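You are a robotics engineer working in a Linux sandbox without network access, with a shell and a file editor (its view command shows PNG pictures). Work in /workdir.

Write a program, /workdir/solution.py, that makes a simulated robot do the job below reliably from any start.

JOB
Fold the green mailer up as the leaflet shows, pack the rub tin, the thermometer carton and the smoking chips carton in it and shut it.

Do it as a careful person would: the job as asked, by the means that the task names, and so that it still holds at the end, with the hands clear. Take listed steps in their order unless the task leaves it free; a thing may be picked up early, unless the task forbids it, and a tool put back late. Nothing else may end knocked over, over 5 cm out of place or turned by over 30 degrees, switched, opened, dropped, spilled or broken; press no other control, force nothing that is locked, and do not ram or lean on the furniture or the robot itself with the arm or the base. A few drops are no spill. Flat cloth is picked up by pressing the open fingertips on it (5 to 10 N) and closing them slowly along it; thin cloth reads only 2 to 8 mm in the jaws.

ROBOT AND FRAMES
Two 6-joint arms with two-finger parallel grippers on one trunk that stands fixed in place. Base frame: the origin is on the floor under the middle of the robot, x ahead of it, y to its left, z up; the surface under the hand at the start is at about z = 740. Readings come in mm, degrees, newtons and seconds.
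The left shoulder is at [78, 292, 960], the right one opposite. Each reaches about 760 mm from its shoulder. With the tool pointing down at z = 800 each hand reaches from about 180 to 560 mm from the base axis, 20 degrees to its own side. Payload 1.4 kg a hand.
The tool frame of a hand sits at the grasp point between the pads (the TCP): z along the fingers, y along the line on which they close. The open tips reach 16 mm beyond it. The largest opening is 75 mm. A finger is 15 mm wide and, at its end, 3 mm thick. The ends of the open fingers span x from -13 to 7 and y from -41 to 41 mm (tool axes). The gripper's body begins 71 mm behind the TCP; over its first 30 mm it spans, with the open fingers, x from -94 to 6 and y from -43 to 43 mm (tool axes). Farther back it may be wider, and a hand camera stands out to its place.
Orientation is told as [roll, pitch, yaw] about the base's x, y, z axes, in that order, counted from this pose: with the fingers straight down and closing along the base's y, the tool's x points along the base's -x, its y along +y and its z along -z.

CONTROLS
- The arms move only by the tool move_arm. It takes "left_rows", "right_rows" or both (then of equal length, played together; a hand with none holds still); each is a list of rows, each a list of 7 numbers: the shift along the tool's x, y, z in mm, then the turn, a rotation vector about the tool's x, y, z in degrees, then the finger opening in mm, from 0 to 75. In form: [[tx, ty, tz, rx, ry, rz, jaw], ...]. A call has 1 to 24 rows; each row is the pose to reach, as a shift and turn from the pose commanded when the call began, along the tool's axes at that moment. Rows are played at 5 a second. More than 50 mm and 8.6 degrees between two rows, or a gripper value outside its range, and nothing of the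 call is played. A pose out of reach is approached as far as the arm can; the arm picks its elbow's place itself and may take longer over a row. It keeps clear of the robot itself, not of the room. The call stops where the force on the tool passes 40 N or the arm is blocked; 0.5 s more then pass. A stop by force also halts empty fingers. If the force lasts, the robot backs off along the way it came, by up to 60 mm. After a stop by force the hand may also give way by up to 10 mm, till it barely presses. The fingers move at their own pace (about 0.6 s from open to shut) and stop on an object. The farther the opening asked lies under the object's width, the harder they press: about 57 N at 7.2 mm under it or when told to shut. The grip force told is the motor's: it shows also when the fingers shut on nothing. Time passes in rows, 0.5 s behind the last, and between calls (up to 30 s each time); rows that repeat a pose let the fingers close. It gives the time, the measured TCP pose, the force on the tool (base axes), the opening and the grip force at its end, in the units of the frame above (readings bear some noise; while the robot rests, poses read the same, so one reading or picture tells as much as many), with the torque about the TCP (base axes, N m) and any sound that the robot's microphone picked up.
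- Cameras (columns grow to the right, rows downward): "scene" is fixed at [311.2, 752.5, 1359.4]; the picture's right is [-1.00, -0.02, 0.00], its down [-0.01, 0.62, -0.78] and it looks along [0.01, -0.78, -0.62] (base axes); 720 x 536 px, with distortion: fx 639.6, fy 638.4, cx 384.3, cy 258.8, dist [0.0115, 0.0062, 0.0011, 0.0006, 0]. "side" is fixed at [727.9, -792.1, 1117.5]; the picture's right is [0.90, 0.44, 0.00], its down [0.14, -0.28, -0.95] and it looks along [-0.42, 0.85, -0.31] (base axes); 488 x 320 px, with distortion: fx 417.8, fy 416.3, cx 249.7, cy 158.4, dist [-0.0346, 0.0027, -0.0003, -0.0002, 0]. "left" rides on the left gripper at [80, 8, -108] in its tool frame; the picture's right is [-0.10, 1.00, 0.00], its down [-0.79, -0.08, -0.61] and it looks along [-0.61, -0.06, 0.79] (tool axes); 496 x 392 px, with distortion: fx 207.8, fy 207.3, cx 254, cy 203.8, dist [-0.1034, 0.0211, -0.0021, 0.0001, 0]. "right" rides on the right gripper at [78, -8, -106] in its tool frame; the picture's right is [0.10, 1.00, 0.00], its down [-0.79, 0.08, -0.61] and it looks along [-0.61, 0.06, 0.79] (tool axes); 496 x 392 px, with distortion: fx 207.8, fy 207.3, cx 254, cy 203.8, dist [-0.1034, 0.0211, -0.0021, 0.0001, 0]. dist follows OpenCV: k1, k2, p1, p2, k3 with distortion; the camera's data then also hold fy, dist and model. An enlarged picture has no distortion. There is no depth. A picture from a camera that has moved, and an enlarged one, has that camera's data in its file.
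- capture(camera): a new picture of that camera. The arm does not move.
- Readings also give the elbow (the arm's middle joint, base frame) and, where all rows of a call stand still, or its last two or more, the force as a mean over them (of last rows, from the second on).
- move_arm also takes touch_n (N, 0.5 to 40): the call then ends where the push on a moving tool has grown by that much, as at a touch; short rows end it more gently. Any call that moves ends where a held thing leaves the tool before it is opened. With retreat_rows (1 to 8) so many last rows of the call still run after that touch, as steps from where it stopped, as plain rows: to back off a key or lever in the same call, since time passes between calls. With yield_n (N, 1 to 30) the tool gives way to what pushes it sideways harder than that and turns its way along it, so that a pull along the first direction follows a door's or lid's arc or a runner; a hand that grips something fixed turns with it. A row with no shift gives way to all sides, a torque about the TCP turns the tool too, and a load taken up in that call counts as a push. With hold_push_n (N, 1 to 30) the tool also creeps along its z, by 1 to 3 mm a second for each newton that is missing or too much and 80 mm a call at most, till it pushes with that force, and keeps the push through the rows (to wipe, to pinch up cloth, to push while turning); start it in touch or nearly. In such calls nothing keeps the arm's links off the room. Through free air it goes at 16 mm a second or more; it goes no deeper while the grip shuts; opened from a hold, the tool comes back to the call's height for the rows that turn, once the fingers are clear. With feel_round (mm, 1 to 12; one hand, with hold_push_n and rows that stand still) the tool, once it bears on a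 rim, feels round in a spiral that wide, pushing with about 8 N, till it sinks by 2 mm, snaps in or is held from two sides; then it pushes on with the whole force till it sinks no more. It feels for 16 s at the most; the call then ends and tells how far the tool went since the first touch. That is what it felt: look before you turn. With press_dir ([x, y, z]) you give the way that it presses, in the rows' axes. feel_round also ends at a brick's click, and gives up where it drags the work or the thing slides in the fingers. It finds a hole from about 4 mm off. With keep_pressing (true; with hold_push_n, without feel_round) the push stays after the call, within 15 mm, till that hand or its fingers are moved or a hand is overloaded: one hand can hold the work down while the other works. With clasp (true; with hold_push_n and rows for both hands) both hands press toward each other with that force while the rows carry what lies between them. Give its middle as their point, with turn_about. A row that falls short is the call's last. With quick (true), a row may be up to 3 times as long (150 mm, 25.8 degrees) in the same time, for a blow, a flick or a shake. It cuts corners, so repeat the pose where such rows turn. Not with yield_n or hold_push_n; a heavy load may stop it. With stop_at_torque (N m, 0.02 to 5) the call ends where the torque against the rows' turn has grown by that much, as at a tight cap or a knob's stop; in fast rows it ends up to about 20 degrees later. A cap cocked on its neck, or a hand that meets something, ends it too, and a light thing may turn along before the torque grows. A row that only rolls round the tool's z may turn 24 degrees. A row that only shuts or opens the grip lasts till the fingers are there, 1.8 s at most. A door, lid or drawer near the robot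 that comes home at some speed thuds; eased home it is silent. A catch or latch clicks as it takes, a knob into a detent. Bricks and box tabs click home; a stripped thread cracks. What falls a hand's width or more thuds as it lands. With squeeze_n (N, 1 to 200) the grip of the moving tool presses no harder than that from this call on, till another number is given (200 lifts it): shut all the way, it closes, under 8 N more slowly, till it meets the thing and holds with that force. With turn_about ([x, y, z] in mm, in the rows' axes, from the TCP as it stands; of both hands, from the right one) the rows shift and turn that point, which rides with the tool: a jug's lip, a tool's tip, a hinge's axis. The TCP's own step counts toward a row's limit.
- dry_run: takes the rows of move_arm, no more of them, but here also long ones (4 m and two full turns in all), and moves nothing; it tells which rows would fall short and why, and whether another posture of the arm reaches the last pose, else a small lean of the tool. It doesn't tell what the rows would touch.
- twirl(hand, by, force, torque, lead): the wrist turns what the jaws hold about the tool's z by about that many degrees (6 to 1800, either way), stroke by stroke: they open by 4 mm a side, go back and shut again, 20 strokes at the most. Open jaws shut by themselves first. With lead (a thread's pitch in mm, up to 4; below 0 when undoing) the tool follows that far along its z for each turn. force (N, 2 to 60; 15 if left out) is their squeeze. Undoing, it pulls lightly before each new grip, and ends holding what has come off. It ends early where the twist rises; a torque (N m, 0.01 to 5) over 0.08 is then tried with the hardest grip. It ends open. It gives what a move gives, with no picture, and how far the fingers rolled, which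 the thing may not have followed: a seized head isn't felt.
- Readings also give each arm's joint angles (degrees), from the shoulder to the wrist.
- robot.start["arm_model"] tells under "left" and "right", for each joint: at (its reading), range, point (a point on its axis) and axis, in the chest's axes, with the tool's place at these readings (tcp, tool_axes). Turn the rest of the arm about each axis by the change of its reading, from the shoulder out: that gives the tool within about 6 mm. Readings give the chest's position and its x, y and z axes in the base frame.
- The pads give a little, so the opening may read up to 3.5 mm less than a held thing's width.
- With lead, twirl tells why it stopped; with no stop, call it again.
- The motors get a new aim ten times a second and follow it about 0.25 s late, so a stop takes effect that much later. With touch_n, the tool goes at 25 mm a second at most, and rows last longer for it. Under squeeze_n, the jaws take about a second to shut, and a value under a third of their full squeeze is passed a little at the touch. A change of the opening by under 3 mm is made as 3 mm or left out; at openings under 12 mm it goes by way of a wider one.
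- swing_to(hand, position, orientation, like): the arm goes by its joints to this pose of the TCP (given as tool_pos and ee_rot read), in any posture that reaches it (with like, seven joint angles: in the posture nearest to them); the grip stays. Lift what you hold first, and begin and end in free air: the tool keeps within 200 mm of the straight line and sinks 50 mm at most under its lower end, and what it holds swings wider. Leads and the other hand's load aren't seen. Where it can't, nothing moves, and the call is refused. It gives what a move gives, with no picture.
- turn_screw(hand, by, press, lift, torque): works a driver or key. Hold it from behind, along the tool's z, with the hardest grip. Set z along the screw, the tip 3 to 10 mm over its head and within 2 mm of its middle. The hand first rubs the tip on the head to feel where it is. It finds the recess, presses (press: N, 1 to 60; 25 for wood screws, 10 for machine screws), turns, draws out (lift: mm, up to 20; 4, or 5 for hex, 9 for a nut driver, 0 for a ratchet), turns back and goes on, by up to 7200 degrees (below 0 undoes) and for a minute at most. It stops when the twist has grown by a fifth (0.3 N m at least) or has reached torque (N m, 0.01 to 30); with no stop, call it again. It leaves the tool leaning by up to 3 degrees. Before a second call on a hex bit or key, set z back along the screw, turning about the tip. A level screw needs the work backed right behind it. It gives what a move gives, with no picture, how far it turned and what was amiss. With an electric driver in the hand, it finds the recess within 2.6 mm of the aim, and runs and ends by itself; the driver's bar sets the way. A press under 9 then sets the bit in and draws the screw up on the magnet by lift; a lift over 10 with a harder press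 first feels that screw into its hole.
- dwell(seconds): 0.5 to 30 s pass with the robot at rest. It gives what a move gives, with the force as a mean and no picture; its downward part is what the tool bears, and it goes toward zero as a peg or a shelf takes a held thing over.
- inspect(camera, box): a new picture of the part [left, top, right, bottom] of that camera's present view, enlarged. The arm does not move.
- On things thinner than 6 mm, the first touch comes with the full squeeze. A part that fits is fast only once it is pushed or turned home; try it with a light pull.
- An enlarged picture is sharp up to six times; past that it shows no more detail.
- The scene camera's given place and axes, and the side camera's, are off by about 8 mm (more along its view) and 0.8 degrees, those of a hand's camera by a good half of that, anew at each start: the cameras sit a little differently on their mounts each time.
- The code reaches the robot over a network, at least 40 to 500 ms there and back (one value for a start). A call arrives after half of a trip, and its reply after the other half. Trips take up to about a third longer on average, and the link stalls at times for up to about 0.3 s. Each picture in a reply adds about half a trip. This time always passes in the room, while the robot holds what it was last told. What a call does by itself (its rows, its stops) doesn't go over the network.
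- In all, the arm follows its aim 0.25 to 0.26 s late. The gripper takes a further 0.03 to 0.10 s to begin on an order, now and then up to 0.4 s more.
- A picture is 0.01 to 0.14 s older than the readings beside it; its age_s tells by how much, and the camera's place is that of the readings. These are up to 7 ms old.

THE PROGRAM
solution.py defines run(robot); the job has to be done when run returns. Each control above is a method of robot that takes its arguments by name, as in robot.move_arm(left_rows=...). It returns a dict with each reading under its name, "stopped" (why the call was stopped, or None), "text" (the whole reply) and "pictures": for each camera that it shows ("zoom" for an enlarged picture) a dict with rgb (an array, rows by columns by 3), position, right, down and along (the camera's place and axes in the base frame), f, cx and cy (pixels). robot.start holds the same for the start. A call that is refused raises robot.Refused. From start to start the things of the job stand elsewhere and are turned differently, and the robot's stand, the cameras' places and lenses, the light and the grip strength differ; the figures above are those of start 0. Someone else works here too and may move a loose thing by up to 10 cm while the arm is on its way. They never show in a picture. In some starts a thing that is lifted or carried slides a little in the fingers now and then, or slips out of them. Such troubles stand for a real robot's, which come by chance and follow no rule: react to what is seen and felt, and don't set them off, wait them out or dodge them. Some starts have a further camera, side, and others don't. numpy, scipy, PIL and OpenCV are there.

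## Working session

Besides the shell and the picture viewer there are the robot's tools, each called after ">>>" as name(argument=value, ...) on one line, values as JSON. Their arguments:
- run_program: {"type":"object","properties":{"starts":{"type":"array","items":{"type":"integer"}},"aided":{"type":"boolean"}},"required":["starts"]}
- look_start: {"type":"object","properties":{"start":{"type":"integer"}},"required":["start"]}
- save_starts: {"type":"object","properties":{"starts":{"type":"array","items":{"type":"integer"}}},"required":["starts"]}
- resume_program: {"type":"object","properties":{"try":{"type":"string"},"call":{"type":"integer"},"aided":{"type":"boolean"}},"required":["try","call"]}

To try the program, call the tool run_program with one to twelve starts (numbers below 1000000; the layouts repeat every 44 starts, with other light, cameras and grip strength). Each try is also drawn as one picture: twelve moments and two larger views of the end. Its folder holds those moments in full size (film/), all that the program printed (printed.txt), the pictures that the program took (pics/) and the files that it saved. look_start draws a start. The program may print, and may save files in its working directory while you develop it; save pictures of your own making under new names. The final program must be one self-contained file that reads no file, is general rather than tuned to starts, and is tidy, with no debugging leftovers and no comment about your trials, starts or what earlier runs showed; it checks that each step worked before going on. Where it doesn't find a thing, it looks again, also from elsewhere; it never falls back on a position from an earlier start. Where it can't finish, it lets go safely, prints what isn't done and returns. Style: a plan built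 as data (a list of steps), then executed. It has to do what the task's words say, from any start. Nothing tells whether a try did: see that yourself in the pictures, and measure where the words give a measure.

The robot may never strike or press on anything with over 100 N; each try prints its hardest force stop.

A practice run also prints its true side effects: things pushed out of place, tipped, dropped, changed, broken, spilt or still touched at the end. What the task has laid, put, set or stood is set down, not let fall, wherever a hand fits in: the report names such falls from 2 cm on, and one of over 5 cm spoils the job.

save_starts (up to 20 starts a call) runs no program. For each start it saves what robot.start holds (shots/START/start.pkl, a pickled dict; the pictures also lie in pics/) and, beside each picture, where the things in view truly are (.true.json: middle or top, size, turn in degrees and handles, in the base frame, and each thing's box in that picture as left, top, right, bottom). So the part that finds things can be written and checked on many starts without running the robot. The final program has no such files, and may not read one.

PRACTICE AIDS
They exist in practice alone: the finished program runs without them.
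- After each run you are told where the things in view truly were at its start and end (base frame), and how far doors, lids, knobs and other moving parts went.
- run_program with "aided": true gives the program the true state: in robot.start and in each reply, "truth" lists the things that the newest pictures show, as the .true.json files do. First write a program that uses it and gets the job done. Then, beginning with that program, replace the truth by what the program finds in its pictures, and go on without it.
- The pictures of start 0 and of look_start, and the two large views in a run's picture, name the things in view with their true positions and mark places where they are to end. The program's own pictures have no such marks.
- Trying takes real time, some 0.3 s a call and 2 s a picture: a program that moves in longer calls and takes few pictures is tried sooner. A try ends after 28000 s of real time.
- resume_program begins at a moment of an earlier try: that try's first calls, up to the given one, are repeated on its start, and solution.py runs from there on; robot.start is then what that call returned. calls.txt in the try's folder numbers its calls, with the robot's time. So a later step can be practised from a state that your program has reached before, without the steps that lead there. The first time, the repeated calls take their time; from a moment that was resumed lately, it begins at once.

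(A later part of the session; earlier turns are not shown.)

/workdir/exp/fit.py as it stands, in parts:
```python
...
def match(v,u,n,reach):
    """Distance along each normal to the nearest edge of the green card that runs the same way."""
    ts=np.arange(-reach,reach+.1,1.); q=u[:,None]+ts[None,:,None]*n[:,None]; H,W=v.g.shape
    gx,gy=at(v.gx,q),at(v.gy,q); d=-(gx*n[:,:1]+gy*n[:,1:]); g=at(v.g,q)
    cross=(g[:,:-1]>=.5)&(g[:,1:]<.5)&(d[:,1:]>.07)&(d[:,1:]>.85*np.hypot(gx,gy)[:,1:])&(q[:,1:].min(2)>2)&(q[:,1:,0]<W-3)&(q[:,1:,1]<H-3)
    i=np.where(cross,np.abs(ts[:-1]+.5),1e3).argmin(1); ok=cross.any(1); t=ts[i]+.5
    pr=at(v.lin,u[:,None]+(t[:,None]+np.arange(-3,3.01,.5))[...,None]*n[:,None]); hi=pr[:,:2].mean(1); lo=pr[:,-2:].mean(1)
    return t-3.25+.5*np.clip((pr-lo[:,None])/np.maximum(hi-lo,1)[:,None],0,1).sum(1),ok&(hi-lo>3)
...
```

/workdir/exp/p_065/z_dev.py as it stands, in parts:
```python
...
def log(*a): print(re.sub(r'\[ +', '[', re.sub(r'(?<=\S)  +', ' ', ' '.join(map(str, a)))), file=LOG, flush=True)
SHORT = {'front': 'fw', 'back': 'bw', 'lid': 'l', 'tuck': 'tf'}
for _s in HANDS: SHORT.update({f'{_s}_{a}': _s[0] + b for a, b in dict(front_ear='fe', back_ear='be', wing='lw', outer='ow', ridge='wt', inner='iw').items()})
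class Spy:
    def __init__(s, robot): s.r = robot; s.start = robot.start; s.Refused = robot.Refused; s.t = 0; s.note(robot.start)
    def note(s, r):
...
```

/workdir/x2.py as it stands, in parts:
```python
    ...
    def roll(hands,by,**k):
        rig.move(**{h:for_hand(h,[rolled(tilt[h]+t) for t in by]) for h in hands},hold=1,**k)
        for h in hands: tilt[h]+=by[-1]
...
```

```bash
cd /workdir && grep -h "leaflet" runs/06[456]_start{7,0,4,11,18,3,39,6}/log.txt 2>/dev/null | cut -c1-100; grep -B7 -A7 "STOP.*40 N" runs/066_start3/log.txt | cut -c1-165; awk '/^## 15 /,0' runs/066_start17/log.txt | cut -c1-160 | grep -v "^  held\|gripped\|detour\|  down\|tilted\|roll [37]"
```

```text
  leaflet 579,593,575,604,584,599 588.4312010834262
  leaflet 633,635,625,617,632,647 632.6544421012447
  leaflet 632,632,599,642,637,477 632.3299480316864
  leaflet 711,703,681,712,715 710.6350526069962
  leaflet 708,687,687,711,714 707.613354625928
  leaflet 691,642,636,662,649,648 648.3809451832362
  leaflet 612,626,622,630,620,637 624.2808756039246
  leaflet 614,625,621,629,617,632 623.3138921617635
  leaflet 665,681,505,662,670,674 667.4243940814074
## 11 start the front wall t=383.1 {}
  look lr 646/82 e -10,4,0 d 0,0,1 0,0,-1 bw=89!94 l=3 {}
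  look rs 575/37 e -10,4,0 d 0,0,0 0,0,0 l=2 bw=89!94 fw=1 rfe=-0 {}
  look r 262/69 e -10,5,0 d 0,0,-3 {}
  pinched r 71,-82,-2 e 11,-2,-7 F 1,0,25 w50 {rfe=31}
  look rs 587/35 e -9,3,0 d 0,0,0 0,-1,1 l=3 bw=88!94 fw=2 rfe=9 {rfe=10}
  look r 333/74 e -10,6,0 d 0,0,1 rfe=10 {}
  STOP stopped in row 8 (right hand): the force on the tool passed its limit at 40 N (the readings are from after the stop); the commanded pose is now the measured o
  TROUBLE stopped in row 8 (right hand): the force on the tool passed its limit at 40 N (the readings are from after the stop); the commanded pose is now the measure
## 11r start the front wall t=446.9 {rfe=12}
  look lr 648/72 e -10,5,1 d 0,0,2 0,0,-1 bw=89!94 l=2 {}
  look rs 587/32 e -10,5,1 d 0,0,0 -1,0,0 l=2 bw=88!94 fw=2 rfe=12 {}
  look r 335/71 e -8,6,1 d 0,0,1 rfe=13 {}
  under r 110,-78,19 e 3,4,5 F 1,0,3 w23 {rfe=18}
  gripped r 112,-79,18 e 1,3,4 F 2,-1,1 w2 {rfe=29}
## 15 roll the right side over t=580.4 {}
  look lrs 934/27 e -4,-2,0 d 0,0,1 0,0,2 -1,0,0 fw=89 bw=72 l=-3 {}
  nudged r 67,40,197 e 15,36,6 F 2,9,0 w0 {x=433 y=-5 yaw=-94 bw=93 l=3 tf=-4}
  look lrs 760/18 e -5,-1,0 d -1,0,2 1,0,1 -1,1,-1 fw=89 bw=94 l=1 {x=439 y=-1 yaw=-90 l=1 tf=-1}
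  look r 240/5 e -6,-2,1 d 0,0,1 fw=89 bw=94 row=-1 rwt=1 riw=1 {}
  tipped r 267,0,14 e 2,0,2 F 0,2,0 w0 {y=1 tilt=8 low=8}
  roll 10 r 79,-8,24 e -7,-3,5 F 0,2,0 w14 {y=3 yaw=-88 rfe=92 rwt=69 riw=106}
  seat 12 r 79,-10,23 e 1,-2,-2 F 2,0,12 w10 {rfe=90 rwt=73 rbe=90}
  seat 20 r 79,-14,20 e 0,-5,-4 F 3,-2,19 w10 {}
  seat 25 r 80,-16,17 e 2,-8,-7 F 2,-1,24 w10 {rwt=79 riw=102}
  TROUBLE the right side did not lock {y=0}
## 15r roll the right side over t=694.1 {}
  look lrs 749/29 e -5,-2,0 d 0,0,1 1,0,1 -2,0,-1 fw=89 bw=92 l=1 row=86!90 rwt=82 riw=98 {}
  look lrs 696/32 e -5,-1,0 d 0,0,1 1,0,1 -1,0,-1 fw=89 bw=92 l=1 {}
  look r 197/4 e -6,-2,-1 d 0,0,1 fw=89 bw=92 row=87 rwt=82 riw=98 {}
   >> heard: click
  roll 10 r 86,-7,18 e 0,-2,-1 F 0,1,2 w14 {rwt=81 riw=100}
  roll 10 r 85,-7,18 e 0,-2,-1 F 0,0,2 w14 {}
  roll 10 r 85,-7,18 e 0,-2,-1 F 0,0,2 w14 {}
  seat 12 r 84,-11,10 e -1,-4,-8 F 1,1,7 w11 {}
## 16 roll the left side over t=753.6 {}
  look lrs 770/12 e -5,0,0 d 0,-1,1 0,1,2 -1,1,-1 fw=89 bw=91 l=3 {}
  look l 277/8 e -4,-1,0 d 0,0,1 fw=90 bw=91 low=-1 lwt=0 liw=0 {x=437}
  tipped l -267,1,14 e -2,1,2 F 0,-2,-1 w0 {tilt=8}
  roll 10 l -79,-6,25 e 7,-1,6 F 0,-2,-1 w14 {lwt=69 lbe=91 liw=107}
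   >> heard: click
  STOP stopped in row 14 (left hand): the arm was blocked; the commanded pose is now the measured one
  TROUBLE stopped in row 14 (left hand): the arm was blocked; the commanded pose is now the measured one {x=439 lwt=80 liw=100}
## 16r roll the left side over t=802.6 {x=437}
  look lrs 641/24 e -4,-2,0 d 0,0,0 1,1,2 -1,0,0 fw=89 bw=91 l=4 low=90 lwt=82 liw=98 {}
## 17 straighten the back wall t=806.0 {}
  look lrs 603/22 e -5,-3,0 d 0,0,0 1,0,2 -2,0,0 fw=89 bw=90 l=5!1 {}
## 18 pack the thermometer carton t=814.5 {}
  look lrss 1105/28 e -4,-3,0 d 0,0,0 1,0,1 -1,-1,0 -2,0,-1 bw=90 l=5!1 {}
  look lrss 1403/45 e -3,-5,0 d -2,0,1 1,1,1 1,-1,0 0,1,0 bw=91 l=0 fw=90 {x=433 y=1 yaw=-127}
  near the 2.7 -8,-5,0 {}
  look lr 443/44 e 0,-1,0 d 0,2,3 0,-2,3 bw=92 l=-2 {the=330,-95,841,-127,6}
  near the 4.1 -1,-1,0 {the=440,-1,751,-126,0}
## 19 pack the smoking chips carton t=884.0 {}
  look lrss 1309/53 e -4,-3,0 d 0,0,1 1,0,1 -1,0,-2 -1,0,-1 bw=92 l=-0 {}
  look lrss 1114/6 e -4,-3,0 d 0,0,0 1,0,1 -1,0,0 -1,0,-1 bw=91 l=1 fw=89 {x=431 y=5 yaw=-90 the=439,8,751,-89,0}
  look lrss 1442/36 e -3,-1,1 d 0,-1,1 0,0,2 0,2,0 0,1,-1 bw=91 l=-1 fw=91 {x=429 yaw=-53 the=434,13,751,-52,0}
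  near smo 3.1 10,-1,-1 {smo=700,320,748,-159,0}
  TROUBLE no hand gets at the smoking chips carton {}
## 19r pack the smoking chips carton t=943.6 {}
  look lrss 1323/27 e -3,-3,1 d 1,0,1 0,0,1 0,0,0 -1,0,0 bw=92 l=-0 {}
  near smo None None {}
  near smo 10.0 -226,-845,-83 {}
  things smo 0,-1,0 {}
  near smo 3.0 9,-1,1 {}
  drag 5/4 0 4 l -134,418,26 e -3,11,8 F 0,-1,0 w0 {smo=666,361,748,-158,0}
  near smo 2.7 6,-3,0 {}
  near smo 4.2 6,-3,0 {}
  drag 5/4 0 3 l -189,412,24 e -3,10,7 F 0,-1,0 w0 {smo=631,400,748,-158,0}
  near smo 2.6 6,0,1 {}
  near smo 3.0 7,0,0 {}
  look lr 529/81 e -2,-1,1 d -1,1,1 1,-1,3 bw=92 l=-3 {smo=321,94,844,127,6}
  near smo 5.0 0,-2,0 {x=425 y=5 bw=89 l=-2 the=430,14,751,-52,0 smo=428,9,767,127,0}
## 20 pack the rub tin t=1056.5 {}
  look lrss 1371/51 e -3,-1,1 d 0,0,1 0,-1,2 0,1,-1 1,1,-1 bw=91 l=-5 {}
  near rub 2.9 -2,1,0 {}
  look lr 499/75 e -1,0,1 d -1,1,1 0,-1,2 bw=91 l=-5 {rub=320,95,843,128,6}
  near rub 3.0 -2,-2,-1 {smo=428,9,767,127,0 rub=425,6,783,128,0}
## 21 turn the box back t=1098.3 {}
  look lrss 1338/42 e -3,-1,0 d 0,0,0 0,-1,2 0,1,-1 1,1,-1 bw=91 l=-4 {}
  look lrss 1038/19 e -4,-2,-1 d 0,0,1 1,0,1 -1,0,0 -2,0,-2 bw=91 l=-1 fw=89 {x=431 y=2 yaw=-89 the=441,7,751,-88,0 smo=437,4,767,91,0 rub=433,4,783,92,0}
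## 22 bend the lid's flap t=1123.9 {}
  look lrss 1269/63 e -2,-2,0 d 0,2,3 1,-3,3 -2,2,-2 0,1,-1 bw=93 l=-5!-1 tf=1 {}
  look lrss 1131/17 e -5,-3,0 d 0,2,0 2,-1,2 -2,-1,0 -3,0,-1 bw=93 l=-6!-1 {}
  bent l -51,28,174 e -3,1,4 F -1,-1,6 w3 {tilt=2 l=2 tf=94}
  look lrss 1152/56 e -4,-3,0 d 0,1,2 1,-1,3 -2,2,-2 -2,0,-1 bw=92 l=-4 tf=52 {tilt=0 l=-1 tf=52}
## 23 start the lid's wings t=1182.8 {}
  look lrss 1075/32 e -5,-3,1 d 0,1,0 2,-1,1 -2,0,0 -3,0,-1 bw=92 l=-4 llw=-8 rlw=-11!-6 {}
  bent l -84,8,122 e -3,-3,-5 F 0,1,0 w2 r 84,10,127 e 2,-1,-1 F 0,0,0 w2 {x=427 y=0 llw=90 rlw=91 rub=430,2,783,92,0}
  look lrss 877/19 e -5,-3,1 d 0,1,1 1,-1,0 0,0,0 -3,-1,-1 bw=97!90 l=2 llw=5!45 rlw=23!46 {x=425 llw=45 rlw=46}
  TROUBLE a wing did not take the bend {}
## 23r start the lid's wings t=1225.5 {}
  look lrss 911/27 e -5,-3,2 d -1,1,0 2,-1,1 1,0,0 -2,-1,-1 bw=97!90 l=1 llw=10!45 rlw=29!46 {}
  bent l -82,-7,115 e -1,-3,-4 F -1,-1,1 w3 r 87,-6,115 e 6,-2,-4 F 1,-1,0 w2 {y=-4 bw=91 llw=92 l=8 rlw=90}
  look lrss 975/15 e -5,-2,0 d 0,1,0 1,0,1 0,0,-1 -2,0,-1 bw=91 l=0 llw=46 rlw=42!46 {y=-2 yaw=-87 llw=46 l=1 rlw=46}
## 24 fold the lid's wings t=1252.8 {}
  look lrss 995/10 e -5,-2,-1 d 0,0,0 1,0,1 0,0,-1 -2,0,-1 bw=91 l=2 llw=47 rlw=41!46 {}
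  look lr 619/8 e -7,-2,-1 d -1,1,-3 1,-1,1 l=1 llw=46 rlw=47 {}
  wings l -43,31,114 e -1,-4,-3 F -1,-2,1 w13 r 41,32,114 e 0,-3,-3 F 1,0,1 w13 {x=418 llw=167 rlw=166 rub=425,2,783,92,0}
  look lrss 981/7 e -6,-3,-1 d 0,1,0 1,-1,1 -1,0,0 -3,-1,-1 bw=91 l=-0 llw=91!95 rlw=94 {llw=95 l=-1 rlw=95}
## 25 shut the lid t=1281.7 {}
  look lrss 860/62 e -5,-3,0 d 0,0,0 1,0,1 -1,0,0 -2,-1,-1 bw=92 l=4!-1 tf=52 llw=91!95 rlw=94 {}
  push r -1,-1,162 e -1,14,12 F 3,-3,5 w60 {l=-3 tf=55}
  wedge 40 r -2,60,150 e -2,23,20 F 3,-1,8 w42 {l=1}
  look lss 600/27 e -5,-3,0 d 0,0,0 0,0,0 -1,0,-1 l=27!1 tf=85!56 {}
  TROUBLE the lid's flap slipped from the fingers {}
## 25r shut the lid t=1318.8 {}
  look lrss 1074/7 e -6,-3,-1 d 1,0,0 1,0,1 -2,0,0 -3,-1,-2 bw=91 l=1 tf=55 llw=92!95 rlw=96 {}
  push r 0,-12,153 e 0,-2,-1 F 2,-5,2 w60 {l=14 tf=101}
  wedge 23 r 1,33,146 e 1,-5,-2 F 1,-2,3 w40 {l=16 tf=118}
  look lss 884/8 e -4,-3,0 d 1,0,0 -1,0,0 -1,0,0 l=15 tf=118 {}
  turn 33 r -1,5,131 e -1,-3,-5 F -1,2,4 w40 {l=40 tf=122}
  turn 55 r 1,-19,106 e 1,-6,-10 F 0,0,5 w40 {l=68 tf=115}
  look lss 778/13 e -3,-3,0 d 1,0,0 -1,0,0 -1,0,-1 l=66 tf=118!115 {}
  second l -51,-21,97 e -3,-7,-6 F 1,0,3 w0 {l=76 tf=105}
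  let go l -52,-21,96 e -4,-7,-7 F 1,0,3 w0 {tf=101}
  pressed l -52,-25,74 e -4,-5,-1 F 0,0,2 w0 {l=92 tf=88}
  look lrss 1276/22 e -4,-2,-1 d 0,0,0 1,0,2 -1,0,-1 -1,0,-1 bw=90 l=93 tf=83!88 {}
## 26 take the hands away t=1397.4 {}
END 1406.0 {x=419 y=-2 yaw=-87 rfe=90 fw=89 row=90 rwt=81 riw=99 lfe=90 rbe=90 bw=91 low=90 lwt=80 lbe=90 liw=99 llw=95 l=92 tf=88 rlw=95}
```

```bash
cd /workdir && python3 - <<'E'
import glob,re
for f in sorted(glob.glob('runs/06[3-6]_start*/log.txt')):
    T=open(f).read()
    for m in re.finditer(r'## (1[56]r*) roll.*?(?=\n## |\Z)',T,re.S):
        o=[]
        L=m.group(0).split('\n'); last=max([i for i,l in enumerate(L) if l.startswith('  roll 10')] or [None]) if 'roll 10' in m.group(0) else None
        if last is None: continue
        pre='C ' if any('click' in l for l in L[:last]) else ''
        for l in L[last:]:
            k=re.match(r'  (roll 10|seat \d+) [lr] (\S+) e (\S+) F (\S+) w(\d+) (.*)',l)
            if k:
                x,y,z=k[2].split(','); a=' '.join(re.findall(r'[lr](?:wt|iw)=(\d+)',' '.join(sorted(re.findall(r'[lr](?:wt|iw)=\d+',k[6]),key=lambda s:s[1]!='w'))))
                o.append(f"{x.lstrip('-')},{z} w{k[5]}"+(f" ({a})" if a else ''))
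            elif 'click' in l: o.append('C')
            elif 'TROUBLE' in l: o.append('FAIL' if 'lock' in l else 'STOP')
        print(f[5:-8].replace('_start','/'),m[1],pre+' | '.join(o))
E
```

```text
064/0 15 78,26 w16 (71 103) | 79,12 w12 (69 109) | 81,9 w10 (77 103) | 82,8 w9 (79 101) | FAIL
064/0 15r C 85,19 w12 | 84,12 w12
064/0 16 79,26 w15 (70 104) | 83,15 w10 (79 101) | C | 84,14 w10
064/12 15 81,28 w15 (71 103) | C | 83,26 w10 (80 101)
064/12 16 78,26 w14 (69 106) | C | 80,20 w10 (80 100)
064/23 15 83,27 w12 (69 110) | C | 84,24 w12 (80 101)
064/23 16 80,25 w12 (69 109) | C | 81,19 w10 (80 100)
064/24 15 78,29 w15 (70 104) | 79,22 w13 (108) | C | 81,18 w10 (80 100)
064/24 16 78,30 w20 (82 84) | 79,29 w20 (80 87) | C | 86,18 w10 (100)
064/39 15 81,28 w14 (69 106) | 81,19 w14 (108) | C | 83,14 w10 (80 100)
064/39 16 80,25 w14 (69 107) | C | 80,22 w10 (80 100)
065/11 15 78,26 w14 (69 106) | C | 80,13 w10 (81 100)
065/11 16 81,25 w13 (69 109) | 81,24 w10 (111) | C | 82,22 w10 (80 100)
065/2 15 76,29 w20 (81 86) | 79,26 w15 (70 104) | C | 82,22 w10 (80 100)
065/2 16 74,27 w23 (90 73) | 74,26 w23 (87 77) | 76,25 w20 (80 88) | C | 84,18 w9 (100)
065/24 15 78,26 w14 (69 106) | 79,13 w12 (109) | C | 81,10 w10 (80 101)
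065/24 16 79,25 w15 (70 105) | C | 82,17 w10 (80 101)
065/35 15 79,26 w14 (69 107) | 80,24 w10 (76 105) | C | 81,16 w10 (80 100)
065/35 16 78,25 w15 (71 103) | C | 80,25 w10 (80 100)
065/39 15 79,26 w14 (69 107) | 79,24 w10 (76 104) | C | 79,15 w10 (80 101)
065/39 16 80,25 w13 (69 109) | C | 79,22 w10 (80 100)
065/6 15 80,29 w16 (72 100) | 82,29 w10 (68 112) | 85,27 w9 | 88,22 w9 | FAIL
065/6 15r 89,21 w14 | C | 90,17 w13 (80 101)
065/6 16 76,25 w15 (70 103) | 77,16 w13 (69 108) | C | 78,13 w10 (80 100)
066/1 15 80,26 w15 (69 106) | 82,16 w11 (76 104) | C | 83,14 w10 (80 101)
066/1 16 75,26 w15 (70 104) | 76,15 w9 (79 102) | 75,13 w9 | C | 75,12 w9
066/17 15 79,24 w14 (69 106) | 79,23 w10 (73) | 79,20 w10 | 80,17 w10 (79 102) | FAIL
066/17 15r C 85,18 w14 | 84,10 w11
066/17 16 79,25 w14 (69 107) | C | FAIL
066/18 15 79,26 w15 (70 105) | C | 80,18 w10 (80 100)
066/18 16 80,26 w14 (69 107) | C | 81,20 w10 (80 100)
066/19 15 77,26 w15 (70 104) | 78,24 w10 (77) | C | 79,21 w10 (80 101)
066/19 16 77,28 w14 (69 107) | 78,27 w10 (74) | 80,26 w10 (105) | C | 83,21 w10 (80 100)
066/3 15 81,26 w14 (69 107) | 82,19 w10 (79 101) | 82,17 w10 | C | 83,15 w10
066/3 16 C 82,16 w14 (81 99) | 77,12 w10
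066/4 15 78,27 w15 (70 104) | 81,25 w10 (111) | 81,24 w9 | 84,18 w9 | FAIL
066/4 15r 85,19 w14 | 85,17 w11 (74 106) | 86,15 w10 (80 101) | C | 88,10 w10
066/4 16 75,26 w21 (82 85) | 78,21 w14 (69 106) | C | 82,17 w10 (80 100)
066/5 15 78,26 w15 (70 105) | 78,17 w13 (108) | 80,15 w10 (72) | 82,12 w10 (75 105) | FAIL
066/5 15r 85,20 w13 | C | 83,16 w12 (80 101)
066/5 16 78,25 w15 (70 103) | 80,16 w10 (72 108) | C | 82,12 w10 (80 100)
```

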